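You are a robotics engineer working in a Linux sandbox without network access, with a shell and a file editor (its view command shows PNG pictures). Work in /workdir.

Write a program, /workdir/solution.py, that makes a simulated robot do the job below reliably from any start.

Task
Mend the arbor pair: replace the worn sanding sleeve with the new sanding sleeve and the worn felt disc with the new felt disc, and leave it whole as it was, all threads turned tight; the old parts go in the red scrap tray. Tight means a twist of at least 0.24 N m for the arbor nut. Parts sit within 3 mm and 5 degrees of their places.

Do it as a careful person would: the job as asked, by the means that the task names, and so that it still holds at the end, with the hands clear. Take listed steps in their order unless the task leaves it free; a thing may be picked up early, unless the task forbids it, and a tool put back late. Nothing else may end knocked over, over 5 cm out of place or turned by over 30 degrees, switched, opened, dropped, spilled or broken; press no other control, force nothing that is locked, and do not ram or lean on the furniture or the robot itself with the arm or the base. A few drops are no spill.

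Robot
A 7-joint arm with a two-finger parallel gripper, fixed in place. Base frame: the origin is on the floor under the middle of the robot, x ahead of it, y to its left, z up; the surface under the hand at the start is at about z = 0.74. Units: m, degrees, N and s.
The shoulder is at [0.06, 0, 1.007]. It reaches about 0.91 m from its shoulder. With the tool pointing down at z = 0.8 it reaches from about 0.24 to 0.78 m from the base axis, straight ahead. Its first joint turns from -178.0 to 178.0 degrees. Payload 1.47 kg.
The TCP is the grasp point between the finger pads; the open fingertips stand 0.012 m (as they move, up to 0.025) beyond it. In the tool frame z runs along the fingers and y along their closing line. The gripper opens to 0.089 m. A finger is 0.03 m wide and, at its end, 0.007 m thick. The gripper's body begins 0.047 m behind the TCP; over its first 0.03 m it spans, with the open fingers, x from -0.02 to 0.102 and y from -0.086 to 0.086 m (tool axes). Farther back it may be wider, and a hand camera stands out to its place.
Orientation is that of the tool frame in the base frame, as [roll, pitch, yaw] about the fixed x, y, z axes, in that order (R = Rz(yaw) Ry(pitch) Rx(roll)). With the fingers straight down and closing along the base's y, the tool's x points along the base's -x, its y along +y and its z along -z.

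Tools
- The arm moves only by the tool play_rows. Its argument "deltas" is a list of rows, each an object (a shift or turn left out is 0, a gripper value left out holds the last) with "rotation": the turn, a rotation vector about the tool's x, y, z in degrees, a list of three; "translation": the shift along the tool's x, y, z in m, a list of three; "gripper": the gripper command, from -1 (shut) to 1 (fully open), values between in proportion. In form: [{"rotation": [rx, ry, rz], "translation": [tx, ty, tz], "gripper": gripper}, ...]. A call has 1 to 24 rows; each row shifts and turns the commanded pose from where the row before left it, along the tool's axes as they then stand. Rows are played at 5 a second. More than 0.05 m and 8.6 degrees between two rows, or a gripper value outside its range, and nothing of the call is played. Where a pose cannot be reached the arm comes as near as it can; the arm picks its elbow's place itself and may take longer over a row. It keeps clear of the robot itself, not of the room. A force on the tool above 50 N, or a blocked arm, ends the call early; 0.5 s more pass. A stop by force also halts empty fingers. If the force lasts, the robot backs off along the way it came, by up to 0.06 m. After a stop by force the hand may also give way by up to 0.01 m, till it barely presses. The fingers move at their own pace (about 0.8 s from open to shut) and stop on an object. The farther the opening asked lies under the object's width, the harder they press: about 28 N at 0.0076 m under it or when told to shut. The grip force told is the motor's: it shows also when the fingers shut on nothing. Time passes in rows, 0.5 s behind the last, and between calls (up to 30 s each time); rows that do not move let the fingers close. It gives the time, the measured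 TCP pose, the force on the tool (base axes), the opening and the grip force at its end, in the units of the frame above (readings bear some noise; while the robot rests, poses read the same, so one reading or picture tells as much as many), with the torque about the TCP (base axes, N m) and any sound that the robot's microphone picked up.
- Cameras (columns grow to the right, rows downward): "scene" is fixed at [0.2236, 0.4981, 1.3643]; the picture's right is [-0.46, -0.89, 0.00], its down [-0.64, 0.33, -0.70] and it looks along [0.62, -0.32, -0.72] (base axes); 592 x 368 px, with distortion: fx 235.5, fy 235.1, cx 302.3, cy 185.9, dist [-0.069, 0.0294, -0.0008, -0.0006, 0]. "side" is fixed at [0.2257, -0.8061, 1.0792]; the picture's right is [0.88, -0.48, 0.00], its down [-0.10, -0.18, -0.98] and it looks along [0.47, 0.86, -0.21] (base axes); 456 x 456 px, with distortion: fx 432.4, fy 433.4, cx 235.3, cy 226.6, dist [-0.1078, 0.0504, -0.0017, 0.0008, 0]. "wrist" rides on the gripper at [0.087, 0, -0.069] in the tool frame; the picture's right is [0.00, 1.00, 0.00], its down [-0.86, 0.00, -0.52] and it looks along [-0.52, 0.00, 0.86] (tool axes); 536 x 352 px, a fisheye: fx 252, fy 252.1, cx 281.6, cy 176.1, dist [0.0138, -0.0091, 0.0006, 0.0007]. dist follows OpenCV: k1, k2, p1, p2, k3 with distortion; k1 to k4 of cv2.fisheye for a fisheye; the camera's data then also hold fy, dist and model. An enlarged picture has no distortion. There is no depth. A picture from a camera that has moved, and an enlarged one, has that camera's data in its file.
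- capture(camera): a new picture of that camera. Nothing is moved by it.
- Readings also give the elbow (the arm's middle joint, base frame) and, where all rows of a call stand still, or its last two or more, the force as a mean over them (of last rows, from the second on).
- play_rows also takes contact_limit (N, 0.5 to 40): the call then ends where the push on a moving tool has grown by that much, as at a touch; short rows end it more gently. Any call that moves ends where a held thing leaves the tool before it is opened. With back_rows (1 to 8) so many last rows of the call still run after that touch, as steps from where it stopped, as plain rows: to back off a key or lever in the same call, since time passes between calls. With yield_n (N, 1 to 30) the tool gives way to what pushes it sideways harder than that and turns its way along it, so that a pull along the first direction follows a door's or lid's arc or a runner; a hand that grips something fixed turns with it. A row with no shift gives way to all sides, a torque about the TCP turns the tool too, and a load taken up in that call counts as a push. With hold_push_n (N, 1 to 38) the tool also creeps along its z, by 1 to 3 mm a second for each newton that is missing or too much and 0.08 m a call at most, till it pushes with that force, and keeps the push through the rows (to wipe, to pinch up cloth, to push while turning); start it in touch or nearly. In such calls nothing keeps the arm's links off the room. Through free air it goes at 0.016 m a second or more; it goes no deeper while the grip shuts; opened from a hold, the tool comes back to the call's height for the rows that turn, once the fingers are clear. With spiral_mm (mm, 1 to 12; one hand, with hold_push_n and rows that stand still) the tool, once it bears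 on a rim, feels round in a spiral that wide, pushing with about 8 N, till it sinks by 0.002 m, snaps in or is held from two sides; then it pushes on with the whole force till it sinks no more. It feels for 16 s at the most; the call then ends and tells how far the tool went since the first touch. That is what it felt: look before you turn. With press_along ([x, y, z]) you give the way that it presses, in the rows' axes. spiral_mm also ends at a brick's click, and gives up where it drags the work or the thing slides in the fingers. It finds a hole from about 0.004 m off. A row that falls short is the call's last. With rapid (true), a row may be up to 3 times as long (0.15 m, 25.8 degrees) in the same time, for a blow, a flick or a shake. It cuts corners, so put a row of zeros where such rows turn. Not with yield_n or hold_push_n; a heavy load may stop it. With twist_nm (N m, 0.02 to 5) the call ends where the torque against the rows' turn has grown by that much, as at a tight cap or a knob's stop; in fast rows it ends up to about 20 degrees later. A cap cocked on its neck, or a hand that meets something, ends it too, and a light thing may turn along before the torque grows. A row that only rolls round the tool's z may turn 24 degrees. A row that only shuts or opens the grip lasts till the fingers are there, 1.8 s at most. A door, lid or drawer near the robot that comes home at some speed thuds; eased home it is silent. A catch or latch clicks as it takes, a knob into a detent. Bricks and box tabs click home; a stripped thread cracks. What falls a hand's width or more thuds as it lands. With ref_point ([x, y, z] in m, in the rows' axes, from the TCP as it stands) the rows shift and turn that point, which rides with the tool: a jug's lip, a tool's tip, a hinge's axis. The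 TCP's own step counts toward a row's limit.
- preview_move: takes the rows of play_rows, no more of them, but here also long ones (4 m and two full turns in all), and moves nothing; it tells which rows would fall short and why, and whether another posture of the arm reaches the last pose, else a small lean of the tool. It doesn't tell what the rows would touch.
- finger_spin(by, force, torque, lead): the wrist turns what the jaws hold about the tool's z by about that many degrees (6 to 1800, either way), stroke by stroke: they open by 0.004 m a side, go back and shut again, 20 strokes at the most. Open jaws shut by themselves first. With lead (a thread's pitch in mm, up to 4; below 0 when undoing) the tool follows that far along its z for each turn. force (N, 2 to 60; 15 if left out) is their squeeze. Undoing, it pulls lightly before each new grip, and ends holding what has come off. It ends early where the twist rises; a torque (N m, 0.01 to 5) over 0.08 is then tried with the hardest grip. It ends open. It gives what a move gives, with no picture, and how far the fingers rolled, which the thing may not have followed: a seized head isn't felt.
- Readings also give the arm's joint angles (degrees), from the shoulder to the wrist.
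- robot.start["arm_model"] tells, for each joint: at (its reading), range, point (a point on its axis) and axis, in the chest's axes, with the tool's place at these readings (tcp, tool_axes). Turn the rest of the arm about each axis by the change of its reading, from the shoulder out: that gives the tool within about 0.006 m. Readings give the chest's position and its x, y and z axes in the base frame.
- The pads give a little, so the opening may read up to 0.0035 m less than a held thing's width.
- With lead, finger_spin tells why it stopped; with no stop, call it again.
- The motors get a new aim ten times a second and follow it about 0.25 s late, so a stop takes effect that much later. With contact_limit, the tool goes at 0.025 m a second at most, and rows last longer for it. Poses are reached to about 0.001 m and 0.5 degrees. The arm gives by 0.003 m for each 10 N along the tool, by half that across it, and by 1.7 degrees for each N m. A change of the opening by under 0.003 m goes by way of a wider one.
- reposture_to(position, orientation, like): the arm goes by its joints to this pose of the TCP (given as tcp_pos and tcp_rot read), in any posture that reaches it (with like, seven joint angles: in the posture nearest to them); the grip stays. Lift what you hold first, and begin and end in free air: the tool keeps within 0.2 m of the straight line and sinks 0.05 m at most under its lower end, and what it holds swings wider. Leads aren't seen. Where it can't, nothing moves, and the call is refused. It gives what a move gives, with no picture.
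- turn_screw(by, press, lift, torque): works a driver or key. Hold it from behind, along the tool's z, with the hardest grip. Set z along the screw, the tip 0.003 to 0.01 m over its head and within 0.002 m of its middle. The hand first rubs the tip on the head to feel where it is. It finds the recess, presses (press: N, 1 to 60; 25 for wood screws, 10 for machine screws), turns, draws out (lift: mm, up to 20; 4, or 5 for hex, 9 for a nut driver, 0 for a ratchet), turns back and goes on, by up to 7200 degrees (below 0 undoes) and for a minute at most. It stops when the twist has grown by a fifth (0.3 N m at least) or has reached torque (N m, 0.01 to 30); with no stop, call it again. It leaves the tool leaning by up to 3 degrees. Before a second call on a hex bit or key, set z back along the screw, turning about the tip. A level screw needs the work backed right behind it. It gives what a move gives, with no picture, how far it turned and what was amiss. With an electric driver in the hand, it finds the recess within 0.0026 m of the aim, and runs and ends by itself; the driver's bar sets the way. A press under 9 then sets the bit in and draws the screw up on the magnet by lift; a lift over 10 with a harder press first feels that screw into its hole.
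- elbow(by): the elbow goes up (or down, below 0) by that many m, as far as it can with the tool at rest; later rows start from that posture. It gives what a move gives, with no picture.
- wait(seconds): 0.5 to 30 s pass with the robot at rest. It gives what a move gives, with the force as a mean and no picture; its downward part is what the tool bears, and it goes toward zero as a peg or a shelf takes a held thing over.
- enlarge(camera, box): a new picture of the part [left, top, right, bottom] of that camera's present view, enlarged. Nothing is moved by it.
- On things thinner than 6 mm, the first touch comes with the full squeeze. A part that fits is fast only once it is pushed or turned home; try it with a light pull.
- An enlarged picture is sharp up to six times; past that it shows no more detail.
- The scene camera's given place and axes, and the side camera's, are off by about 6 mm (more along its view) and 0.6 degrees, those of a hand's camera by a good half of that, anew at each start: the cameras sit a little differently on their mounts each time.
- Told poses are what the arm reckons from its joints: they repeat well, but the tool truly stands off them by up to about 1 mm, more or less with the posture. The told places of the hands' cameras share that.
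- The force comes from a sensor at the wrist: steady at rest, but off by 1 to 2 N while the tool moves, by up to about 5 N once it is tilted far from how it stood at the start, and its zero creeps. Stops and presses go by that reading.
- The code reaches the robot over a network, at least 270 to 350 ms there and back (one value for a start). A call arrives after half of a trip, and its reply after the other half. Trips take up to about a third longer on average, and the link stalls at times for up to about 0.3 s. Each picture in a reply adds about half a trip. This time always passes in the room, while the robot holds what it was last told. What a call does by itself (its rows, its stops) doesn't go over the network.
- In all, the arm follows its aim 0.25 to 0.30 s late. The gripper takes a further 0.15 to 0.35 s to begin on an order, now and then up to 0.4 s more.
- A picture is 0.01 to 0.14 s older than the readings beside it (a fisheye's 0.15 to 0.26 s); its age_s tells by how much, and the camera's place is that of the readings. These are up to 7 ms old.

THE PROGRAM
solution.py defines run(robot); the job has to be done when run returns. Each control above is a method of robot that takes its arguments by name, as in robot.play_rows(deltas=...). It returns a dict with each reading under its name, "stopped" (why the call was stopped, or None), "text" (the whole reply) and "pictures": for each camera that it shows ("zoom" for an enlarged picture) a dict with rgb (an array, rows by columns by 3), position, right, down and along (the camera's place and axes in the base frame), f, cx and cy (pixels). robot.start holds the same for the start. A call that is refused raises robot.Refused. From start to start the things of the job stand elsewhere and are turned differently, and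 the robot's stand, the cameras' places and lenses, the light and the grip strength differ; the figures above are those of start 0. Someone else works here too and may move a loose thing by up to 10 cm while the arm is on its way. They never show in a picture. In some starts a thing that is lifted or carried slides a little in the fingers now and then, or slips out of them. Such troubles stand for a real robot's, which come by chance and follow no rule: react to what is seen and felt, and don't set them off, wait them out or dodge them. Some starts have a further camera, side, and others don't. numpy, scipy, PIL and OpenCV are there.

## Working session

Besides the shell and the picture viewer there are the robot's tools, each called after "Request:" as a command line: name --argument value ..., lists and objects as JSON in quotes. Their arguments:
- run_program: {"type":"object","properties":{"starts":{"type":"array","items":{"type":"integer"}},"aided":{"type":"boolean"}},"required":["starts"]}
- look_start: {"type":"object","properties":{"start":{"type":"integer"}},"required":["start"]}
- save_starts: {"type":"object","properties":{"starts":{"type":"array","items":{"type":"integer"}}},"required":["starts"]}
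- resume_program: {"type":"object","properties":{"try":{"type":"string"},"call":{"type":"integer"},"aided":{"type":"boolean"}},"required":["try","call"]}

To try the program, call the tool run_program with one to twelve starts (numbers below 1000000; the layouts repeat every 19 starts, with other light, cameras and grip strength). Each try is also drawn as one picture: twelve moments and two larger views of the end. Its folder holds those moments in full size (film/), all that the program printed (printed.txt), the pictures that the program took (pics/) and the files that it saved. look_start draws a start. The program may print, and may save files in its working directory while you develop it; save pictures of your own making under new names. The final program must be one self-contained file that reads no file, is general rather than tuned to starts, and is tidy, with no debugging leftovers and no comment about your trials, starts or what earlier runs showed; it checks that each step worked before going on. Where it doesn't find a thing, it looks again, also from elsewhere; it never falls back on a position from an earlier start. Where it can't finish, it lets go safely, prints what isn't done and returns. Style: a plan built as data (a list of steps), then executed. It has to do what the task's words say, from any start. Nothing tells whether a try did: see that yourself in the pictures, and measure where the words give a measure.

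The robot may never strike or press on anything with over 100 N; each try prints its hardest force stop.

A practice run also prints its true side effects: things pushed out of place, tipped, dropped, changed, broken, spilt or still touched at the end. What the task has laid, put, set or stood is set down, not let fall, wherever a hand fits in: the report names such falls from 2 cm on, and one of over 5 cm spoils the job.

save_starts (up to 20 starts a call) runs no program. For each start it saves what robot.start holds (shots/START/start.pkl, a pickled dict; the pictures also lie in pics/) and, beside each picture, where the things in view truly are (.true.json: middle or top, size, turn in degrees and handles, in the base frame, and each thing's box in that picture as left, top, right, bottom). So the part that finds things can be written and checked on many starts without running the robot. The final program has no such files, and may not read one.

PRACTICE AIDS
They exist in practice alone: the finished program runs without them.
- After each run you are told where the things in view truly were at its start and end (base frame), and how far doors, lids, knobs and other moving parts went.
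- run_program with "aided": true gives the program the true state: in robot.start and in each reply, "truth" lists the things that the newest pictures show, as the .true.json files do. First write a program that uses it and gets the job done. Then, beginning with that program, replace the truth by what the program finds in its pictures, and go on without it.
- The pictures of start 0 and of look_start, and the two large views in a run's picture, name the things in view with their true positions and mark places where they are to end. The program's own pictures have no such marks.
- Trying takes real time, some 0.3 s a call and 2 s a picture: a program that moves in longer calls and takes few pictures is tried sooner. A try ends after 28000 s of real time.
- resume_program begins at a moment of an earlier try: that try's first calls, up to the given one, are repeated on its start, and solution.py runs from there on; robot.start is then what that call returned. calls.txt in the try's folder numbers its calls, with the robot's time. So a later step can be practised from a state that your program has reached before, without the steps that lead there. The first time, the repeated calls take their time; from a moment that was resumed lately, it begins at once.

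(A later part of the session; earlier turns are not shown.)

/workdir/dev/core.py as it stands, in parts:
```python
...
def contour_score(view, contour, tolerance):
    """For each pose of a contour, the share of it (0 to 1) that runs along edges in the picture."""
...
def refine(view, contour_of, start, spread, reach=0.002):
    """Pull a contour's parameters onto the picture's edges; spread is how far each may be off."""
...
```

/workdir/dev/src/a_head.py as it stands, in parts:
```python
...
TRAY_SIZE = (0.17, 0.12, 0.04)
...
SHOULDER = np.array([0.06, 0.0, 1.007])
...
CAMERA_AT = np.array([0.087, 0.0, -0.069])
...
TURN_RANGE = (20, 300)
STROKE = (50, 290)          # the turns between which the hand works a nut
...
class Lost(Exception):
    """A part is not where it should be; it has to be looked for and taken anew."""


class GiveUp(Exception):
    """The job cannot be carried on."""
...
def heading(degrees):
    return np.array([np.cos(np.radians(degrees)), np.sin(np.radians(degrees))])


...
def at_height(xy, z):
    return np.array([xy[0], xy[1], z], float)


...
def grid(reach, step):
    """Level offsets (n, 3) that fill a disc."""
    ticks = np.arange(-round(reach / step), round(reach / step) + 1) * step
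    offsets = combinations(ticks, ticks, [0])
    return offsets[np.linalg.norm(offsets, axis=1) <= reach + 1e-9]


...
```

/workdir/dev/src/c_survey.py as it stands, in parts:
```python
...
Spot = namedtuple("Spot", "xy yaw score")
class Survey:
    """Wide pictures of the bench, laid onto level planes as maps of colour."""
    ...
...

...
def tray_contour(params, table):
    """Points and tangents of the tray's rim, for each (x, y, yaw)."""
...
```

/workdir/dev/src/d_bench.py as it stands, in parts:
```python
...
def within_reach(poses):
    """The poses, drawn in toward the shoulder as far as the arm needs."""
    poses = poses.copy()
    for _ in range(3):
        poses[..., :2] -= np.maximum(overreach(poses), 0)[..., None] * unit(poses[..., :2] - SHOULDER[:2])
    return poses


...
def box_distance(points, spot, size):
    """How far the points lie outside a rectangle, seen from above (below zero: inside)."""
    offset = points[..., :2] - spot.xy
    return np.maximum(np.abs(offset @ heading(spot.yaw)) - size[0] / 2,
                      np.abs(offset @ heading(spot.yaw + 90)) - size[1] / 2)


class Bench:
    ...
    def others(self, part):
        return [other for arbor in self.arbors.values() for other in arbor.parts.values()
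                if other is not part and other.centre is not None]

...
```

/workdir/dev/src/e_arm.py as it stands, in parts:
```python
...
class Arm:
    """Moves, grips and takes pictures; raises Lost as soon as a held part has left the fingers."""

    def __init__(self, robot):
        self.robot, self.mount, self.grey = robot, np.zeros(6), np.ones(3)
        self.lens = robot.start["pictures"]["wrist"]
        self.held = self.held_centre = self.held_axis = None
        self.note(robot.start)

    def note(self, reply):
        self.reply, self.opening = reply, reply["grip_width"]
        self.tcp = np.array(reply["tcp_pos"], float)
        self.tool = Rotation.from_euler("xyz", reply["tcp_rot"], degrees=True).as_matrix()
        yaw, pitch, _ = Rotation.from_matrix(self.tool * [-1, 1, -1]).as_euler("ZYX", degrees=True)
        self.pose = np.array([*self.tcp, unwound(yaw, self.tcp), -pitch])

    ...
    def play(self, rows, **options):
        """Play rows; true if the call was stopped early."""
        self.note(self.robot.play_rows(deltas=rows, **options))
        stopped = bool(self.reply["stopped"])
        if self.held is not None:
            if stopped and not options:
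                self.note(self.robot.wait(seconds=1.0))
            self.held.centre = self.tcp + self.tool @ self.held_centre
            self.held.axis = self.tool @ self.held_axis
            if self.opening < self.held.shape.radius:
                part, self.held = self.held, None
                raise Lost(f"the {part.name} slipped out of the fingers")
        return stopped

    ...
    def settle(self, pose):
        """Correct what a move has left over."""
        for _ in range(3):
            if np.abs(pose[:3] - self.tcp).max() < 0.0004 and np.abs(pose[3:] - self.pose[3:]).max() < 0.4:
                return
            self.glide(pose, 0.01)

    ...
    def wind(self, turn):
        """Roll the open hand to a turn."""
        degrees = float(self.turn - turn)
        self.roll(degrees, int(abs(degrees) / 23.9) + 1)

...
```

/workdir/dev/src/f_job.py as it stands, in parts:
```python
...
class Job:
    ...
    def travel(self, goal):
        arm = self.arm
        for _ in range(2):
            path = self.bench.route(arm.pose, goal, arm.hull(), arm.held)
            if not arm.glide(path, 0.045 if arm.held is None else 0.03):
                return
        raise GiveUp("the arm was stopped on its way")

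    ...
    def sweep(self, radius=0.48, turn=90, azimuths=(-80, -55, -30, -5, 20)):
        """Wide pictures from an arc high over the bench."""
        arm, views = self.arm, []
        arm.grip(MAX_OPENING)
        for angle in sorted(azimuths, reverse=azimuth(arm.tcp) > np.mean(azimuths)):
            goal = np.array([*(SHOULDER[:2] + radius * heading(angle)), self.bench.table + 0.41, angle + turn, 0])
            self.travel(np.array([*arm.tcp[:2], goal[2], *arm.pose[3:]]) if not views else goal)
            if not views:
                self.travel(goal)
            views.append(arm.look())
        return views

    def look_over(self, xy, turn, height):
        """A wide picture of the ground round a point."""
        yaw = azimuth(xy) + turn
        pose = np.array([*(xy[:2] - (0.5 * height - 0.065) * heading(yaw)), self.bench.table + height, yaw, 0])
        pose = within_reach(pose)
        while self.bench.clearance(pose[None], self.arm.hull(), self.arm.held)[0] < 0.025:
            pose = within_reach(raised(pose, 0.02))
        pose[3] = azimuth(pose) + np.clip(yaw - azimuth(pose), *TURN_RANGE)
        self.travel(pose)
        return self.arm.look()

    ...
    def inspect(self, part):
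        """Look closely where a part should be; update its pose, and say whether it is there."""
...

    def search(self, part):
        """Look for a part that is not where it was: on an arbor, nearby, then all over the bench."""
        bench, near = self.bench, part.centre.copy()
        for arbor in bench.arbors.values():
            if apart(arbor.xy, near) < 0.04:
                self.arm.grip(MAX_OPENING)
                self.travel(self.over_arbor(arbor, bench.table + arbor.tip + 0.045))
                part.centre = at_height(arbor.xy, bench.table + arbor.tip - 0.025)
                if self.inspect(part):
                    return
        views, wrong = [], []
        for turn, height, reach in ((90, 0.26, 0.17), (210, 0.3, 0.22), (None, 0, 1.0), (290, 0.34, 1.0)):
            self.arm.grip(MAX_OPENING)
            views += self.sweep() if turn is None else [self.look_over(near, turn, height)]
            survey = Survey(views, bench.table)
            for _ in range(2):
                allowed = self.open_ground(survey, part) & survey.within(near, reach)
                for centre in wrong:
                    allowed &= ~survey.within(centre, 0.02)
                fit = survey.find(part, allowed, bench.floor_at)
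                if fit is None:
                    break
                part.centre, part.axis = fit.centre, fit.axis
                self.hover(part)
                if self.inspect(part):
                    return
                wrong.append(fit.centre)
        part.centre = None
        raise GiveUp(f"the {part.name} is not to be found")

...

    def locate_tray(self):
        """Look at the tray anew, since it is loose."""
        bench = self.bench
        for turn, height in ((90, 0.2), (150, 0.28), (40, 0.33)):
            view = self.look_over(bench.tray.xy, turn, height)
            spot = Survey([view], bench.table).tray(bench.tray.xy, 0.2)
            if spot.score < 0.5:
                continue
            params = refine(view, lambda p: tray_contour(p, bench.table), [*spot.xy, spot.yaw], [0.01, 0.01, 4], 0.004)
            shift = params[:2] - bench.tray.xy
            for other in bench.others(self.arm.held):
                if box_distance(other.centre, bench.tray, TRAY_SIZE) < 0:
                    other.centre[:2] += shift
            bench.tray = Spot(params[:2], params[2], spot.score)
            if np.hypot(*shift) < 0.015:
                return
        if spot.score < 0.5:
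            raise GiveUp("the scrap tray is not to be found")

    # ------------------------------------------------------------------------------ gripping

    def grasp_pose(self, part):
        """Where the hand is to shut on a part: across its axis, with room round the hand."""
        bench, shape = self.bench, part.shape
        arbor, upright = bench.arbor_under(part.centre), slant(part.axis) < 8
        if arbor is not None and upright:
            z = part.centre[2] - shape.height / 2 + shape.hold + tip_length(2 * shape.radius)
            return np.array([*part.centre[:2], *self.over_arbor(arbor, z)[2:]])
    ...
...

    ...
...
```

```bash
            self.hover(part)
            if not self.inspect(part):
                self.search(part)
            elif np.linalg.norm(part.centre - before) < 0.004:
                return
        raise GiveUp(f"the {part.name} does not lie still")

    def reach_round(self, part, pose):
        """Bring the open fingers down round a part."""
        arm = self.arm
        above = raised(pose, part.centre[2] + half_extent(part.shape, part.axis) + 0.034 - pose[2])
        arm.glide([raised(above, max(arm.tcp[2] - above[2] - 0.01, 0)), above], 0.02)
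        arm.settle(above)
        if arm.feel_down(pose, 0.004, 6) and arm.tcp[2] > pose[2] + 0.003:
            arm.glide(raised(above, 0.015), 0.02)
            raise Lost(f"the hand met something on its way down to the {part.name}")
        arm.settle(pose)

    def shut_on(self, part):
        arm = self.arm
        arm.grip(0)
        if not -0.0055 < arm.opening - 2 * part.shape.radius < 0.003:
            arm.grip(2 * part.shape.radius + 0.016)
            arm.glide(raised(arm.pose, 0.05), 0.015)
            raise Lost(f"the fingers did not close round the {part.name}")
        arm.held_centre = (part.centre - arm.tcp) @ arm.tool * [1, 0, 1]
        arm.held, arm.held_axis = part, unit(part.axis @ arm.tool * [1, 0, 1])

    def lift(self):
        """Raise the held part off the table, or off its shaft."""
        arm, part = self.arm, self.arm.held
        arbor = self.bench.arbor_under(part.centre)
        foot = part.centre[2] - half_extent(part.shape, part.axis)
        goal = raised(arm.pose, 0.03 if arbor is None else max(self.bench.table + arbor.tip + 0.016 - foot, 0.01))
        for limit in (10, 20):
            if not arm.glide(goal, 0.005, contact_limit=limit):
                return
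        raise GiveUp(f"the {part.name} is stuck")

    def take(self, part):
        """Get a part into the hand, from wherever it is."""
        self.locate(part)
        arbor = self.bench.arbor_under(part.centre)
        if arbor is not None and part is arbor.nut and slant(part.axis) < 8:
            self.unscrew(arbor)
        else:
            self.reach_round(part, self.grasp_pose(part))
            self.shut_on(part)
        self.lift()

    # ------------------------------------------------------------------------------ putting down

    def set_down(self, spots, costs):
        """Stand the held part on the best of some spots, as upright as the hand allows."""
        arm, bench, part = self.arm, self.bench, self.arm.held
        choice = combinations(range(len(spots)), range(TURN_RANGE[0], TURN_RANGE[1] + 1, 20), range(-44, 37, 4))
        index = choice[:, 0].astype(int)
        bearings = np.array([azimuth(spot) for spot in spots])
        poses = np.c_[spots[index], bearings[index] + choice[:, 1], choice[:, 2]]
        tools = tool_frames(poses)
        axes = tools @ arm.held_axis
        poses[:, :3] += half_extent(part.shape, axes)[:, None] * UP - tools @ arm.held_centre
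        pose = bench.choose(poses, costs[index] + slant(axes), arm.hull(2 * part.shape.radius + 0.014), part)
        self.travel(raised(pose, 0.032))
        arm.settle(raised(pose, 0.032))
        touched = arm.feel_down(raised(pose, 0.008), 0.004) or arm.feel_down(raised(pose, -0.012))
        if not touched or arm.tcp[2] > pose[2] + 0.018:
            arm.glide(raised(pose, 0.05), 0.01)
            return False
        arm.let_go()
        part.centre[2], part.axis = bench.floor_at(part.centre) + part.shape.height / 2, UP
        arm.glide(raised(arm.pose, 0.036), 0.012)
        return True

    def put_on_table(self):
        """Stand the held part on bare table nearby, clear of everything else."""
        bench, part = self.bench, self.arm.held
        spots = self.overview.plane(0)[self.bare_table & self.overview.within(SHOULDER, 0.665)]
        spots = spots[np.linalg.norm(spots[:, :2] - SHOULDER[:2], axis=1) > 0.35][::17]
        room = np.minimum(box_distance(spots, bench.plate, PLATE_SIZE) - 0.02,
                          np.minimum(box_distance(spots, bench.tray, TRAY_SIZE), bench.leaflet_distance(spots) - 0.1))
        for other in bench.others(part):
            room = np.minimum(room, np.linalg.norm(spots[:, :2] - other.centre[:2], axis=1) - other.shape.radius)
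        costs = 50 * np.linalg.norm(spots[:, :2] - part.centre[:2], axis=1) + 1000 * np.maximum(0.07 - room, 0)
        for _ in range(3):
            best = costs.argsort()[:25]
            if self.set_down(spots[best], costs[best]):
                return
            costs += 100 * (np.linalg.norm(spots[:, :2] - part.centre[:2], axis=1) < 0.08)
        raise GiveUp(f"no place was found for the {part.name}")

    def put_in_tray(self):
        """Stand the held part in the tray; the first one goes to an end, to leave room for the next."""
        bench, part = self.bench, self.arm.held
        for _ in range(3):
            self.locate_tray()
            self.look_in_hand()
            room = np.array(TRAY_SIZE[:2]) / 2 - TRAY_WALL - part.shape.radius - 0.011
            places = combinations(np.linspace(-1, 1, 7) * room[0], np.linspace(-1, 1, 3) * room[1])
            xy = bench.tray.xy + places @ np.array([heading(bench.tray.yaw), heading(bench.tray.yaw + 90)])
            first = all(box_distance(other.centre, bench.tray, TRAY_SIZE) > 0 for other in bench.others(part))
            costs = 1000 * first * (room[0] - np.abs(places[:, 0])) + 30 * np.abs(places[:, 1])
            if self.set_down(np.c_[xy, np.full(len(xy), bench.table + TRAY_FLOOR)], costs):
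                return
        raise GiveUp(f"the {part.name} cannot be set into the tray")

    def slide_on(self, arbor, rest):
        """Slide the held part down an arbor till its underside is rest over the table; true if done."""
        arm, bench, part = self.arm, self.bench, self.arm.held
        entry = part.seat + part.shape.height if part.shape is SLEEVE else arbor.tip

        def pose_at(height):
            axis = arm.held_axis * np.sign(arm.held_axis[2])
            tilt = np.degrees(np.arcsin(axis[0]))
            pose = self.over_arbor(arbor, bench.table + height + part.shape.height / 2)
            pose[4] = tilt if abs(tilt) > 3 else 0
            pose[:3] -= tool_frames(pose) @ arm.held_centre
            return pose

        for _ in range(2):
            self.travel(pose_at(arbor.tip + 0.018))
            if not self.look_in_hand() or slant(arm.held_axis) > 9:
                return False
            arm.glide(pose_at(arbor.tip + 0.012), 0.01)
            arm.settle(pose_at(arbor.tip + 0.012))
            for height, pace in ((entry + 0.005, 0.005), (entry - 0.004, 0.0015), (rest + 0.005, 0.005),
                                 (rest - 0.005, 0.0015)):
                if pose_at(height)[2] < arm.tcp[2] - 0.001 and arm.feel_down(pose_at(height), pace):
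                    break
            for _ in range(3):
                if arm.tcp[2] < pose_at(rest)[2] + 0.0035:
                    return True
                arm.play([{}] * 3, hold_push_n=5, spiral_mm=5)
            arm.glide(raised(arm.pose, pose_at(arbor.tip + 0.016)[2] - arm.tcp[2]), 0.005, contact_limit=20)
        return False

    def put_on_arbor(self, arbor, rest):
        """Leave the held part on an arbor; if it sits badly in the fingers, stand it on the table."""
        arm, part = self.arm, self.arm.held
        if slant(arm.held_axis) > 9 or not self.slide_on(arbor, rest):
            self.put_on_table()
            raise Lost(f"the {part.name} needs a new grip")
        arm.let_go()
        part.centre, part.axis = at_height(arbor.xy, self.bench.table + rest + part.shape.height / 2), UP

    # ------------------------------------------------------------------------------ the nuts

    def nut_pose(self, arbor, turn):
        z = arbor.nut.centre[2] - NUT.height / 2 + NUT.hold + tip_length(2 * NUT.radius)
        return np.array([*arbor.xy, z, azimuth(arbor.xy) + turn, 0])

    def regrip_nut(self, turn, squeeze=0.0):
        """Open, roll the hand to a turn, and grip the nut again."""
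        self.arm.let_go()
        self.arm.wind(turn)
        self.arm.grip(squeeze)

    def nut_holds(self):
        """Whether the gripped nut resists a light pull, so is on its thread."""
        arm, pose = self.arm, self.arm.pose
        holds = arm.glide(raised(pose, 0.004), 0.001, contact_limit=3)
        arm.glide(pose, 0.002, contact_limit=12)
        return holds

    def unscrew(self, arbor):
        """Undo the nut, stroke by stroke, until it comes free in the fingers."""
        arm, nut, stroke = self.arm, arbor.nut, STROKE[1] - STROKE[0]
        free_at = self.bench.table + arbor.tip - 0.0085 + NUT.height / 2
        self.reach_round(nut, self.nut_pose(arbor, STROKE[0]))
        for _ in range(18):
            self.shut_on(nut)
            arm.roll(-stroke, 10, THREAD_PITCH)
            if nut.centre[2] > free_at and not self.nut_holds():
                return
            arm.let_go()
            arm.wind(STROKE[0])
        raise GiveUp("the nut does not come off")

    def run_down(self, arbor):
        """Catch the thread with the nut and turn it down lightly until it seats."""
        arm, nut, stroke = self.arm, arbor.nut, STROKE[1] - STROKE[0]
        for _ in range(3):
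            arm.wind(STROKE[1])
            arm.settle(self.nut_pose(arbor, STROKE[1]))
            self.shut_on(nut)
            arm.roll(stroke, 10, THREAD_PITCH, hold_push_n=3)
            caught = self.nut_holds()
            arm.let_go()
            if caught:
                break
        else:
            raise Lost("the nut does not catch its thread")
        for _ in range(14):
            arm.wind(STROKE[1])
            arm.grip(2 * NUT.radius - 0.004)
            seated = arm.roll(stroke, 10, THREAD_PITCH, twist_nm=0.1)
            arm.grip(2 * NUT.radius + 0.012)
            nut.centre[2] = arm.tcp[2] - tip_length(2 * NUT.radius) - NUT.hold + NUT.height / 2
            if seated and nut.centre[2] < self.bench.seat_of(nut, arbor)[2] + 0.003:
                return
        raise Lost("the nut does not run down to its seat")

    def twist_nut(self, arbor, twist, degrees):
        """From a new grip, turn the nut on slowly; true if it resists with that twist."""
        arm = self.arm
        arm.wind(200)
        arm.settle(self.nut_pose(arbor, 200))
        self.shut_on(arbor.nut)
        bias = min(arm.reply["torque"][2], 0)
        resists = arm.roll(degrees, 24, THREAD_PITCH, twist_nm=twist - bias)
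        arm.let_go()
        return resists

    # ------------------------------------------------------------------------------ the actions

    def survey(self):
        """Find the arbors, the tray, the leaflet and the new parts."""
        arm, bench = self.arm, self.bench
        angle = azimuth(arm.tcp)
        arm.robot.reposture_to(position=[*(SHOULDER[:2] + 0.42 * heading(angle)).tolist(), bench.table + 0.41],
                               orientation=[180, 0, (angle + 90) % 360 - 180], like=[angle, -10, 0, 110, 0, 80, 90])
        arm.note(arm.robot.wait(seconds=0.5))
        views = []
        for route in ({}, {"radius": 0.52, "turn": 60, "azimuths": (-95, -68, -42, -17, 8, 35)}):
            views += self.sweep(**route)
            self.overview = survey = Survey(views, bench.table)
            arm.grey = arm.grey * survey.table_tint()
            for view in views:
                view.grey = arm.grey
            plate = survey.arbor_pair(*bench.arbors.values())
            tray, leaflet = survey.tray(plate.xy, 0.55), survey.leaflet(plate.xy)
            if plate.score > GOOD_FIT and tray.score > 0.6:
                break
        else:
            raise GiveUp("the arbor pair and the scrap tray are not to be found")
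        bench.plate, bench.tray, bench.leaflet = plate, tray, leaflet if leaflet.score > 0.4 else None
        for arbor, side in zip(bench.arbors.values(), (0.5, -0.5)):
            arbor.xy = plate.xy + side * ARBOR_SPACING * heading(plate.yaw)
        self.take_stock()

    def take_stock(self):
        """Enter the parts on the arbors, the new parts and the bare table from the overview."""
        bench, survey = self.bench, self.overview
        for arbor in bench.arbors.values():
            for part in arbor.parts.values():
                part.centre = bench.seat_of(part, arbor)
            allowed = self.open_ground(survey, arbor.spare) & survey.within(bench.plate.xy, 0.65)
            fit = survey.find(arbor.spare, allowed, bench.floor_at)
            arbor.spare.centre, arbor.spare.axis = fit[:2] if fit else (None, UP)
        self.bare_table = cv2.blur(survey.map("table", 0), (21, 21)) > 0.85

    def measure(self):
        """Find both shafts, the table's height and the camera's mount, from all round and by touch."""
        arm, bench, looks = self.arm, self.bench, []
        sand, buff = bench.arbors.values()
        for arbor, turn, height in ((sand, 90, 0.1), (sand, 50, 0.05), (sand, 140, 0.05), (sand, 230, 0.05),
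                                    (buff, 230, 0.05), (buff, 90, 0.05)):
            pose = np.array([*arbor.xy, bench.table + arbor.tip + height, azimuth(arbor.xy) + turn, 0])
            self.travel(within_reach(pose))
            centre = bench.seat_of(arbor.nut, arbor)
            view = arm.zoom(centre, 0.05)
            fit = fit_upright(view, arbor.nut, centre, 0.022, 0.0015, rise=0.008)
            fit = fit_upright(view, arbor.nut, fit.centre, 0.002, rise=0.008)
            if fit.score > GOOD_FIT:
                looks.append((arbor is buff, view, fit.centre))
        if len(looks) < 4 or len({look[0] for look in looks}) < 2:
            raise GiveUp("the arbor nuts are not seen well enough")
        self.adjust(looks)
        arm.grip(0)
        tip = self.over_arbor(buff, bench.table + buff.tip + tip_length(0))
        self.travel(raised(tip, 0.012))
        if not arm.feel_down(raised(tip, -0.012), 0.001, 2.5):
            raise GiveUp("the shaft's tip is not where it was seen")
        arm.note(arm.robot.wait(seconds=0.5))
        pressed = 0.0003 * max(arm.reply["wrist_force"][2], 0)
        bench.table += arm.tcp[2] - tip[2] + 0 * pressed
        arm.glide(raised(tip, 0.03), 0.01)
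        self.adjust(looks)
        self.overview.table = bench.table
        for view in self.overview.views:
            view.remount(arm.mount)
        bench.plate = Spot((sand.xy + buff.xy) / 2, bearing(sand.xy - buff.xy), bench.plate.score)
        bench.tray = self.overview.tray(bench.tray.xy, 0.05)
        self.take_stock()

    def adjust(self, looks):
        """Least squares for the camera's mount and both arbors, from where the nuts seemed to be."""
        arbors = list(self.bench.arbors.values())
        matrix, target = [np.eye(10)[:6] / np.repeat([0.005, 0.007], 3)[:, None]], [np.zeros(6)]
        for index, view, seen in looks:
            ray = seen - view.eye
            weight = (np.eye(3) - 0.67 * np.outer(unit(ray), unit(ray))) / 0.0002
            places = np.zeros((3, 4))
            places[:2, 2 * index:2 * index + 2] = np.eye(2)
            matrix.append(weight @ np.hstack([-view.tool, np.cross(ray, view.tool.T).T, places]))
            target.append(weight @ (seen - self.bench.seat_of(arbors[index].nut, arbors[index]) * UP))
        solution = np.linalg.lstsq(np.vstack(matrix), np.concatenate(target), rcond=None)[0]
        self.arm.mount, arbors[0].xy, arbors[1].xy = solution[:6], solution[6:8], solution[8:]

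    def bring(self, part, put, arrived):
        """Take a part and put it, again and again if need be, until a look shows it has arrived."""
        if part.centre is None:
            part.centre = at_height(self.bench.plate.xy, self.bench.table)
            self.search(part)
        for _ in range(7):
            try:
                self.take(part)
                put()
                self.locate(part)
                if arrived():
                    return
            except Lost as trouble:
                print(f"Trying again: {trouble}.")
                self.arm.grip(2 * part.shape.radius + 0.016)
                if "slipped" in str(trouble):
                    self.search(part)
        raise GiveUp(f"the {part.name} could not be put in its place")

    def is_seated(self, part, arbor):
        offset = np.linalg.norm(part.centre - self.bench.seat_of(part, arbor))
        return offset < 0.003 and slant(part.axis) < 5

    def lay_aside(self, arbor, part):
        self.bring(part, self.put_on_table, lambda: self.bench.arbor_under(part.centre) is None)

    def scrap(self, arbor, part):
        self.bring(part, self.put_in_tray, lambda: box_distance(part.centre, self.bench.tray, TRAY_SIZE) < -0.015)

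    def fit(self, arbor, part):
        self.bring(part, lambda: self.put_on_arbor(arbor, part.seat), lambda: self.is_seated(part, arbor))

    def screw_on(self, arbor, part):
        def put():
            self.put_on_arbor(arbor, arbor.tip - 0.007)
            self.run_down(arbor)
            self.arm.glide(raised(self.arm.pose, 0.035), 0.015)
        self.bring(part, put, lambda: self.is_seated(part, arbor))

    def tighten(self, arbor, part):
        """Turn the nut well past the twist needed, and prove that from a new grip."""
        part.centre = self.bench.seat_of(part, arbor)
        self.reach_round(part, self.nut_pose(arbor, 200))
        for _ in range(4):
            self.twist_nut(arbor, 1.7 * TWIST_NEEDED, 96)
            if self.twist_nut(arbor, 1.25 * TWIST_NEEDED, 24):
                self.arm.glide(raised(self.arm.pose, 0.04), 0.015)
                return
        raise GiveUp("the nut does not get tight")

    def stand_clear(self):
        """Put down whatever is held and take the hand away from the work."""
        arm = self.arm
        if arm.held is not None:
            try:
                if self.bench.arbor_under(arm.held.centre) is None:
                    self.put_on_table()
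            except (GiveUp, Lost):
                arm.feel_down(raised(arm.pose, -0.15), 0.004)
        arm.held = None
        arm.grip(max(arm.opening + 0.014, 0.05))
        arm.glide(raised(arm.pose, 0.06), 0.01, contact_limit=10)
        angle = azimuth(arm.tcp)
        self.travel(np.array([*(SHOULDER[:2] + 0.45 * heading(angle)), self.bench.table + 0.3, angle + 90, 0]))


# ---------------------------------------------------------------------------------- the plan

Step = namedtuple("Step", "action arbor part", defaults=(None, None))


def make_plan():
    plan = [Step("survey"), Step("measure")]
    for arbor, stack in STACKS.items():
        worn, *kept, nut = (name for name, _, _ in stack)
        plan += [Step("lay_aside", arbor, name) for name in (nut, *reversed(kept))]
        plan += [Step("scrap", arbor, worn)]
        plan += [Step("fit", arbor, name) for name in (SPARES[arbor][0], *kept)]
        plan += [Step("screw_on", arbor, nut), Step("tighten", arbor, nut)]
    return plan


def describe(step):
    words = step.action.replace("_", " ")
    return words if step.part is None else f"{words} the {step.part} ({step.arbor} arbor)"


def run(robot):
    job, plan = Job(robot), make_plan()
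    try:
        while plan:
            step = plan[0]
            arbor = job.bench.arbors.get(step.arbor)
            getattr(job, step.action)(*(() if arbor is None else (arbor, arbor.parts[step.part])))
            plan.pop(0)
        print("Both arbors are mended and tight, and the old parts are in the scrap tray.")
    except (GiveUp, Lost, robot.Refused) as trouble:
        print(f"Stopping: {trouble}. Not done: {'; '.join(map(describe, plan))}.")
    try:
        job.stand_clear()
    except (GiveUp, Lost, robot.Refused) as trouble:
        print(f"The hand is not clear of the work: {trouble}.")
E
python3 - <<'E'
s=open('/workdir/dev/src/c_survey.py').read()
s=s.replace('''    def tray(self, near):
        return self.slab(self.map("red", TRAY_SIZE[2] * 0.8), TRAY_SIZE, self.within(near, 0.55))''','''    def tray(self, near, reach):
        return self.slab(self.map("red", TRAY_SIZE[2] * 0.8), TRAY_SIZE, self.within(near, reach))''')
s=s.replace('best = Spot(None, 0.0, -1.0)','best = Spot(SHOULDER[:2], 0.0, -1.0)')
open('/workdir/dev/src/c_survey.py','w').write(s)
E
cat > /workdir/dev/hook.py <<'E'


# ======================= development logging (not part of the final program)
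import pickle as _pk, time as _tm, traceback as _tb
np.set_printoptions(suppress=True, precision=1, linewidth=200)
_LOG = open('ev.txt', 'w'); _ST = dict(n=0, truth={}, t=0, job=None, depth=0, pics=[])
def _P(*a): print(f"{_ST['n']:4d} {_ST['t']:6.1f}" + ' ' * _ST['depth'], *a, file=_LOG, flush=True)
class _Robot:
    def __init__(s, r): s.r = r; s.start = r.start; s.Refused = r.Refused
    def __getattr__(s, name):
        def call(**kw):
            r = getattr(s.r, name)(**kw); _ST['n'] += 1; _ST['t'] = r.get('time', _ST['t'])
            t = r.get('truth')
            if t: _ST['things'] = t['things'] if isinstance(t, dict) else t
            opts = {k: v for k, v in kw.items() if k not in ('deltas', 'camera')}
            if 'tcp_pos' in r:
                g = [d['gripper'] for d in kw.get('deltas', []) if 'gripper' in d]
                arm = _ST['job'].arm if _ST['job'] else None
                _P('.', name[:4], len(kw.get('deltas', [])), opts if name == 'play_rows' and opts else '', f'g{g[0]:.2f}' if g else '', np.array(r['tcp_pos']) * 1000, r['tcp_rot'], 'F', r['wrist_force'], 'Tz', r['torque'][2], 'w', r['grip_width'], r['finger_force'], 'q7', r['joint angles'][6], 'STOP ' + r['text'].split('\n')[0][:0] + str(r['stopped'])[:150] if r['stopped'] else '', ('SND ' + str(r.get('sound'))) if r.get('sound') else '')
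            else: _P('.', name, opts)
            return r
        return call
def _true(name, near):
    c = [x for x in _ST.get('things', []) if x['name'] == name and 'centre' in x]
    return min(c, key=lambda x: np.linalg.norm(np.array(x['centre']) - near)) if c else None
def _wrap(cls, name, after=None):
    f = getattr(cls, name)
    def g(self, *a, **k):
        _P('>', name, *[getattr(x, 'name', '') for x in a]); _ST['depth'] += 1
        try: r = f(self, *a, **k)
        except Exception as e: _P('EXC', name, repr(e)); raise
        finally: _ST['depth'] -= 1
        if after: after(self, r, *a)
        return r
    setattr(cls, name, g)
def _err(part, centre):
    t = _true(part.name, centre)
    return ('err', (centre - t['centre']) * 1000, 'tilt', t['tilt']) if t else ()
def _meta(kind, job, part, **kw):
    v = _ST['view']; t = _true(part.name, part.centre) if part.centre is not None else None
    _ST['pics'].append(dict(n=_ST['vn'], kind=kind, part=part.name, tcp=v.tcp, tool=v.tool, opening=v.opening, mount=job.arm.mount, grey=v.grey, table=job.bench.table, truth=t, fits=_ST['fits'][:], **kw))
    _pk.dump(_ST['pics'], open('meta.pkl', 'wb'))
_vo = Arm.view_of
def _view_of(self, p):
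    _ST['view'] = _vo(self, p); _ST['vn'] = _ST['n']; _ST['fits'] = []; return _ST['view']
Arm.view_of = _view_of
_fp = fit_part
def fit_part(*a, **k):
    r = _fp(*a, **k); _ST['fits'].append(tuple(r)); return r
def _sc(): return [round(f[2], 2) for f in _ST['fits']]
def _a_inspect(job, r, part):
    _P('INSPECT', part.name, r, _sc(), part.centre * 1000, 'slant', round(float(slant(part.axis)), 1), *_err(part, part.centre)); _meta('inspect', job, part, centre=part.centre.copy())
def _a_hand(job, r):
    a = job.arm; c = a.tcp + a.tool @ a.held_centre; t = _true(a.held.name, c)
    _P('INHAND', a.held.name, r, _sc(), 'was', _ST['was'] * 1000, 'fits', *[(f[0] - a.tcp) @ a.tool * 1000 for f in _ST['fits']], 'tilts', [round(float(np.degrees((f[1] @ a.tool)[0] * np.sign((f[1] @ a.tool)[2]))), 1) for f in _ST['fits']], *(('true', (t['centre'] - a.tcp) @ a.tool * 1000, t['tilt']) if t else ())); _meta('hand', job, a.held, was=_ST['was'], was_axis=_ST['was_axis'])
_lh = Job.look_in_hand
def _look_in_hand(self): _ST['was'] = self.arm.held_centre.copy(); _ST['was_axis'] = self.arm.held_axis.copy(); return _lh(self)
Job.look_in_hand = _look_in_hand
def _a_stock(job, r):
    b = job.bench; _P('STOCK table', round(b.table, 4), 'grey', job.arm.grey, 'mount', job.arm.mount[:3] * 1000, np.round(np.degrees(job.arm.mount[3:]) * 10), 'plate', b.plate, 'tray', b.tray, 'leaflet', b.leaflet)
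    for a in b.arbors.values(): _P('STOCK', a.xy * 1000, a.spare.name, None if a.spare.centre is None else a.spare.centre * 1000, a.spare.axis)
def _a_tray(job, r):
    t = [x for x in _ST.get('things', []) if x['name'] == 'arbor scrap']
    _P('TRAY', job.bench.tray.xy * 1000, round(job.bench.tray.yaw, 1), round(job.bench.tray.score, 2), *((t[0]['top'], t[0]['yaw']) if t else ()))
_ch = Bench.choose
def _choose(self, poses, costs, hull, part):
    r = _ch(self, poses, costs, hull, part); _P('CHOOSE', r[:3] * 1000, 'turn', round(r[3] - azimuth(r)), 'pitch', r[4], 'room', round(self.clearance(r[None], hull, part)[0] * 1000, 1)); return r
Bench.choose = _choose
for _n, _a in dict(inspect=_a_inspect, look_in_hand=_a_hand, take_stock=_a_stock, locate_tray=_a_tray, search=None, survey=None, measure=None, lay_aside=None, scrap=None, fit=None, screw_on=None, tighten=None, take=None, unscrew=None, run_down=None, slide_on=None, set_down=None, stand_clear=None, reach_round=None, lift=None,
                   twist_nut=lambda j, r, *a: _P('TWIST', a[1:], r), nut_holds=lambda j, r: _P('HOLDS', r)).items(): _wrap(Job, _n, _a)
_ji = Job.__init__
def _init(self, robot): _ji(self, robot); _ST['job'] = self
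Job.__init__ = _init
_run = run
def run(robot):
    try: _run(_Robot(robot))
    except Exception: _P(_tb.format_exc()); print(_tb.format_exc()[-600:])
    _P('END cpu', round(_tm.process_time()))
E
cat > /workdir/dev/build.sh <<'E'
#!/bin/bash
cd /workdir; cat dev/src/[a-z]_*.py > dev/core.py
if [ "$1" = final ]; then cp dev/core.py solution.py; else cat dev/core.py dev/hook.py $2 > solution.py; fi
python3 -c "import ast;ast.parse(open('/workdir/solution.py').read())" && wc -l solution.py
E
chmod +x /workdir/dev/build.sh; /workdir/dev/build.sh; python3 -c "import scipy;print(scipy.__version__)"; python3 -m pyflakes /workdir/dev/core.py 2>&1 | head
```

```text
1438 solution.py
1.16.1
python3.13: No module named pyflakes
```

```bash
cd /workdir/dev/src && cat > /workdir/dev/ed.py <<'E'
def edit(name, *pairs):
    p='/workdir/dev/src/'+name; s=open(p).read()
    for a,b in zip(pairs[::2],pairs[1::2]):
        assert s.count(a)==1, (name, s.count(a), a)
        s=s.replace(a,b)
    open(p,'w').write(s)
def between(name, a, b, new):
    p='/workdir/dev/src/'+name; s=open(p).read()
    assert s.count(a)==1, (name, s.count(a), a)
    i=s.index(a); j=s.index(b,i+len(a)) if b else len(s)
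    open(p,'w').write(s[:i]+new+s[j:])
E
python3 - <<'E'
exec(open('/workdir/dev/ed.py').read())
edit('a_head.py','''    """A part is not where it should be; it has to be looked for and taken anew."""
''','''    """Handling a part went amiss; it has to be looked at and taken anew."""


class Slipped(Lost):
    """The held part has left the fingers."""
''')
edit('e_arm.py','raise Lost(f"the {part.name} slipped','raise Slipped(f"the {part.name} slipped','raises Lost as soon','raises Slipped as soon')
edit('f_job.py','''            goal = np.array([*(SHOULDER[:2] + radius * heading(angle)), self.bench.table + 0.41, angle + turn, 0])
            self.travel(np.array([*arm.tcp[:2], goal[2], *arm.pose[3:]]) if not views else goal)
            if not views:
                self.travel(goal)
''','''            xy = SHOULDER[:2] + radius * heading(angle)
            self.travel(np.array([*xy, self.bench.table + 0.41, angle + turn, 0]))
''',
'''    def look_over(self, xy, turn, height):
        """A wide picture of the ground round a point."""''','''    def look_over(self, xy, turn, height, behind):
        """A wide picture of the ground round a point, with the camera that far behind it."""''',
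'''        pose = np.array([*(xy[:2] - (0.5 * height - 0.065) * heading(yaw)), self.bench.table + height, yaw, 0])
        pose = within_reach(pose)
''','''        over = xy[:2] + (CAMERA_AT[0] - behind) * heading(yaw)
        pose = within_reach(np.array([*over, self.bench.table + height, yaw, 0]))
''',
'self.look_over(near, turn, height)]','self.look_over(near, turn, height, 0.45 * height)]',
'range(TURN_RANGE[0], TURN_RANGE[1] + 1, 20)','range(TURN_RANGE[0] + 10, TURN_RANGE[1], 20)',
'''        arm.note(arm.robot.wait(seconds=0.5))
        pressed = 0.0003 * max(arm.reply["wrist_force"][2], 0)
        bench.table += arm.tcp[2] - tip[2] + 0 * pressed
''','''        bench.table += arm.tcp[2] - tip[2]
''',
'''        bench.tray = self.overview.tray(bench.tray.xy, 0.05)
        self.take_stock()
''','''        bench.tray = self.overview.tray(bench.tray.xy, 0.05)
        self.take_stock()
        for spare in (sand.spare, buff.spare):
            if spare.centre is None:
                self.search(spare, at_height(bench.plate.xy, bench.table))
''',
'''        if part.centre is None:
            part.centre = at_height(self.bench.plate.xy, self.bench.table)
            self.search(part)
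''','',
'''    def search(self, part):
        """Look for a part that is not where it was: on an arbor, nearby, then all over the bench."""
        bench, near = self.bench, part.centre.copy()
''','''    def search(self, part, near):
        """Look for a part that is not where it was: on an arbor, nearby, then all over the bench."""
        bench = self.bench
''',
'''            if not self.inspect(part):
                self.search(part)
''','''            if not self.inspect(part):
                self.search(part, before)
''',
'''                if "slipped" in str(trouble):
                    self.search(part)
''','''                if isinstance(trouble, Slipped):
                    self.search(part, part.centre.copy())
''',
'''        for _ in range(3):
            arm.wind(STROKE[1])
''','''        arm.settle(self.nut_pose(arbor, arm.turn))
        for _ in range(3):
            arm.wind(STROKE[1])
''')
between('f_job.py','    def regrip_nut','    def nut_holds','')
between('f_job.py','    def locate_tray','    # ------------------------------------------------------------------------------ gripping','''    def locate_tray(self):
        """Look at the tray until two looks agree on its place, since it is loose too."""
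        bench = self.bench
        for turn, height in ((90, 0.16), (90, 0.19), (150, 0.26), (40, 0.33), (90, 0.3)):
            view = self.look_over(bench.tray.xy, turn, height, 0.35 * height)
            spot = fit_tray(view, Survey([view], bench.table).tray(bench.tray.xy, 0.2), bench.table)
            if spot.score < 0.4:
                continue
            shift = spot.xy - bench.tray.xy
            for other in bench.others(self.arm.held):
                if box_distance(other.centre, bench.tray, TRAY_SIZE) < 0:
                    other.centre[:2] += shift
            bench.tray = spot
            if np.hypot(*shift) < 0.015:
                return
        raise GiveUp("the scrap tray is not to be found")

''')
open('/workdir/dev/src/c_survey.py','a').write('''def fit_tray(view, guess, table):
    """The tray's rim, near a guess from its colour."""
    def contour(params):
        return tray_contour(params, table)

    trials = np.vstack([[*guess.xy, guess.yaw + turn] + grid(0.024, 0.003) for turn in (-6, -3, 0, 3, 6)])
    params = refine(view, contour, trials[contour_score(view, contour(trials), 0.002).argmax()], [0.005, 0.005, 3])
    return Spot(params[:2], params[2], min(guess.score, contour_score(view, contour(params[None]), 0.001)[0]))


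''')
E
/workdir/dev/build.sh
```

```text
1441 solution.py
```

Request:
run_program --starts '[1,3,5]' --aided true

```text
start 1: the program ran to its end; ended at 1287 s after 603 calls; force stops 0; side effects: none; picture: runs/011_start1/film.png
truly, at the start (base frame, m): new sanding sleeve middle [0.408, 0.263, 0.759], turned -8.0 degrees; new felt disc middle [0.63, 0.085, 0.748], turned 84.0 degrees; waxed felt disc middle [0.56, -0.16, 0.804], turned -90.0 degrees; flange middle [0.56, -0.02, 0.81], turned -90.0 degrees; brass spacer middle [0.56, -0.02, 0.82], turned -90.0 degrees; flange middle [0.56, -0.16, 0.816], turned -90.0 degrees; brass spacer middle [0.56, -0.16, 0.79], turned -90.0 degrees; arbor nut middle [0.56, -0.02, 0.833], turned -90.0 degrees; arbor nut middle [0.56, -0.16, 0.827], turned -90.0 degrees; worn sanding sleeve middle [0.56, -0.02, 0.787], turned -90.0 degrees; worn felt disc middle [0.56, -0.16, 0.776], turned -90.0 degrees; arbor scrap top [0.468, -0.33, 0.744], turned -67.0 degrees
truly, at the end (base frame, m): new sanding sleeve middle [0.56, -0.02, 0.787], turned -42.0 degrees; new felt disc middle [0.517, 0.114, 0.748], turned -154.0 degrees; waxed felt disc middle [0.352, -0.21, 0.748], turned -125.0 degrees; flange middle [0.559, -0.02, 0.81], turned -102.0 degrees; brass spacer middle [0.561, -0.02, 0.82], turned -91.0 degrees; flange middle [0.429, -0.054, 0.744], turned -98.0 degrees; brass spacer middle [0.424, 0.055, 0.746], turned -81.0 degrees; arbor nut middle [0.56, -0.02, 0.833], turned -89.0 degrees; arbor nut middle [0.433, -0.154, 0.747], turned -54.0 degrees; worn sanding sleeve middle [0.487, -0.373, 0.763], turned -71.0 degrees; worn felt disc middle [0.458, -0.304, 0.752], turned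 -107.0 degrees; arbor scrap top [0.468, -0.33, 0.744], turned -67.0 degrees
Trying again: the new felt disc needs a new grip.
Trying again: the new felt disc needs a new grip.
Trying again: the new felt disc needs a new grip.
Trying again: the new felt disc slipped out of the fingers.
Trying again: the new felt disc needs a new grip.
Trying again: the new felt disc needs a new grip.
Trying again: the new felt disc needs a new grip.
Stopping: the new felt disc could not be put in its place. Not done: fit the new felt disc (buff arbor); fit the brass spacer (buff arbor); fit the waxed felt disc (buff arbor); fit the flange (buff arbor); screw on the arbor nut (buff arbor); tighten the arbor nut (buff arbor).

start 3: the program ran to its end; ended at 709 s after 340 calls; force stops 0; side effects: none; picture: runs/011_start3/film.png
truly, at the start (base frame, m): new sanding sleeve middle [0.474, -0.252, 0.759], turned 148.0 degrees; new felt disc middle [0.649, -0.44, 0.748], turned -102.0 degrees; waxed felt disc middle [0.424, -0.509, 0.804], turned -135.0 degrees; flange middle [0.523, -0.41, 0.81], turned -135.0 degrees; brass spacer middle [0.523, -0.41, 0.82], turned -135.0 degrees; flange middle [0.424, -0.509, 0.816], turned -135.0 degrees; arbor nut middle [0.523, -0.41, 0.833], turned -135.0 degrees; arbor nut middle [0.424, -0.509, 0.827], turned -135.0 degrees; worn sanding sleeve middle [0.523, -0.41, 0.787], turned -135.0 degrees; worn felt disc middle [0.424, -0.509, 0.776], turned -135.0 degrees; arbor scrap top [0.339, -0.669, 0.744], turned -118.0 degrees
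truly, at the end (base frame, m): new sanding sleeve middle [0.524, -0.41, 0.787], turned 131.0 degrees; new felt disc middle [0.649, -0.44, 0.748], turned -102.0 degrees; waxed felt disc middle [0.424, -0.509, 0.804], turned -135.0 degrees; flange middle [0.523, -0.41, 0.81], turned -136.0 degrees; brass spacer middle [0.523, -0.411, 0.82], turned -137.0 degrees; flange middle [0.424, -0.509, 0.816], turned -135.0 degrees; arbor nut middle [0.523, -0.41, 0.833], turned -32.0 degrees; arbor nut middle [0.424, -0.509, 0.827], turned -135.0 degrees; worn sanding sleeve middle [0.361, -0.628, 0.763], turned -134.0 degrees; worn felt disc middle [0.424, -0.509, 0.776], turned -135.0 degrees; arbor scrap top [0.339, -0.669, 0.744], turned -118.0 degrees
Stopping: the nut does not get tight. Not done: tighten the arbor nut (sand arbor); lay aside the arbor nut (buff arbor); lay aside the flange (buff arbor); lay aside the waxed felt disc (buff arbor); lay aside the brass spacer (buff arbor); scrap the worn felt disc (buff arbor); fit the new felt disc (buff arbor); fit the brass spacer (buff arbor); fit the waxed felt disc (buff arbor); fit the flange (buff arbor); screw on the arbor nut (buff arbor); tighten the arbor nut (buff arbor).

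start 5: the program ran to its end; ended at 54 s after 29 calls; force stops 0; side effects: none; picture: runs/011_start5/film.png
truly, at the start (base frame, m): new sanding sleeve middle [0.447, 0.009, 0.759], turned -62.0 degrees; new felt disc middle [0.525, 0.282, 0.748], turned -93.0 degrees; waxed felt disc middle [0.56, -0.06, 0.804], turned -90.0 degrees; flange middle [0.56, 0.08, 0.81], turned -90.0 degrees; brass spacer middle [0.56, 0.08, 0.82], turned -90.0 degrees; flange middle [0.56, -0.06, 0.816], turned -90.0 degrees; brass spacer middle [0.56, -0.06, 0.79], turned -90.0 degrees; arbor nut middle [0.56, 0.08, 0.833], turned -90.0 degrees; arbor nut middle [0.56, -0.06, 0.827], turned -90.0 degrees; worn sanding sleeve middle [0.56, 0.08, 0.787], turned -90.0 degrees; worn felt disc middle [0.56, -0.06, 0.776], turned -90.0 degrees; arbor scrap top [0.463, -0.25, 0.744], turned -82.0 degrees; red scrap tray middle [0.463, -0.25, 0.76], turned -82.0 degrees
truly, at the end (base frame, m): new sanding sleeve middle [0.447, 0.009, 0.759], turned -62.0 degrees; new felt disc middle [0.525, 0.282, 0.748], turned -93.0 degrees; waxed felt disc middle [0.56, -0.06, 0.804], turned -90.0 degrees; flange middle [0.56, 0.08, 0.81], turned -90.0 degrees; brass spacer middle [0.56, 0.08, 0.82], turned -90.0 degrees; flange middle [0.56, -0.06, 0.816], turned -90.0 degrees; brass spacer middle [0.56, -0.06, 0.79], turned -90.0 degrees; arbor nut middle [0.56, 0.08, 0.833], turned -90.0 degrees; arbor nut middle [0.56, -0.06, 0.827], turned -90.0 degrees; worn sanding sleeve middle [0.56, 0.08, 0.787], turned -90.0 degrees; worn felt disc middle [0.56, -0.06, 0.776], turned -90.0 degrees; arbor scrap top [0.463, -0.25, 0.744], turned -82.0 degrees; cherry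 spice pot middle [-0.04, -0.67, 0.765], turned 180.0 degrees; ash spice pot middle [-0.13, -0.7, 0.765], turned 180.0 degrees; walnut spice pot middle [-0.22, -0.7, 0.765], turned 180.0 degrees
Stopping: the arbor pair and the scrap tray are not to be found. Not done: survey; measure; lay aside the arbor nut (sand arbor); lay aside the brass spacer (sand arbor); lay aside the flange (sand arbor); scrap the worn sanding sleeve (sand arbor); fit the new sanding sleeve (sand arbor); fit the flange (sand arbor); fit the brass spacer (sand arbor); screw on the arbor nut (sand arbor); tighten the arbor nut (sand arbor); lay aside the arbor nut (buff arbor); lay aside the flange (buff arbor); lay aside the waxed felt disc (buff arbor); lay aside the brass spacer (buff arbor); scrap the worn felt disc (buff arbor); fit the new felt disc (buff arbor); fit the brass spacer (buff arbor); fit the waxed felt disc (buff arbor); fit the flange (buff arbor); screw on the arbor nut (buff arbor); tighten the arbor nut (buff arbor).
```

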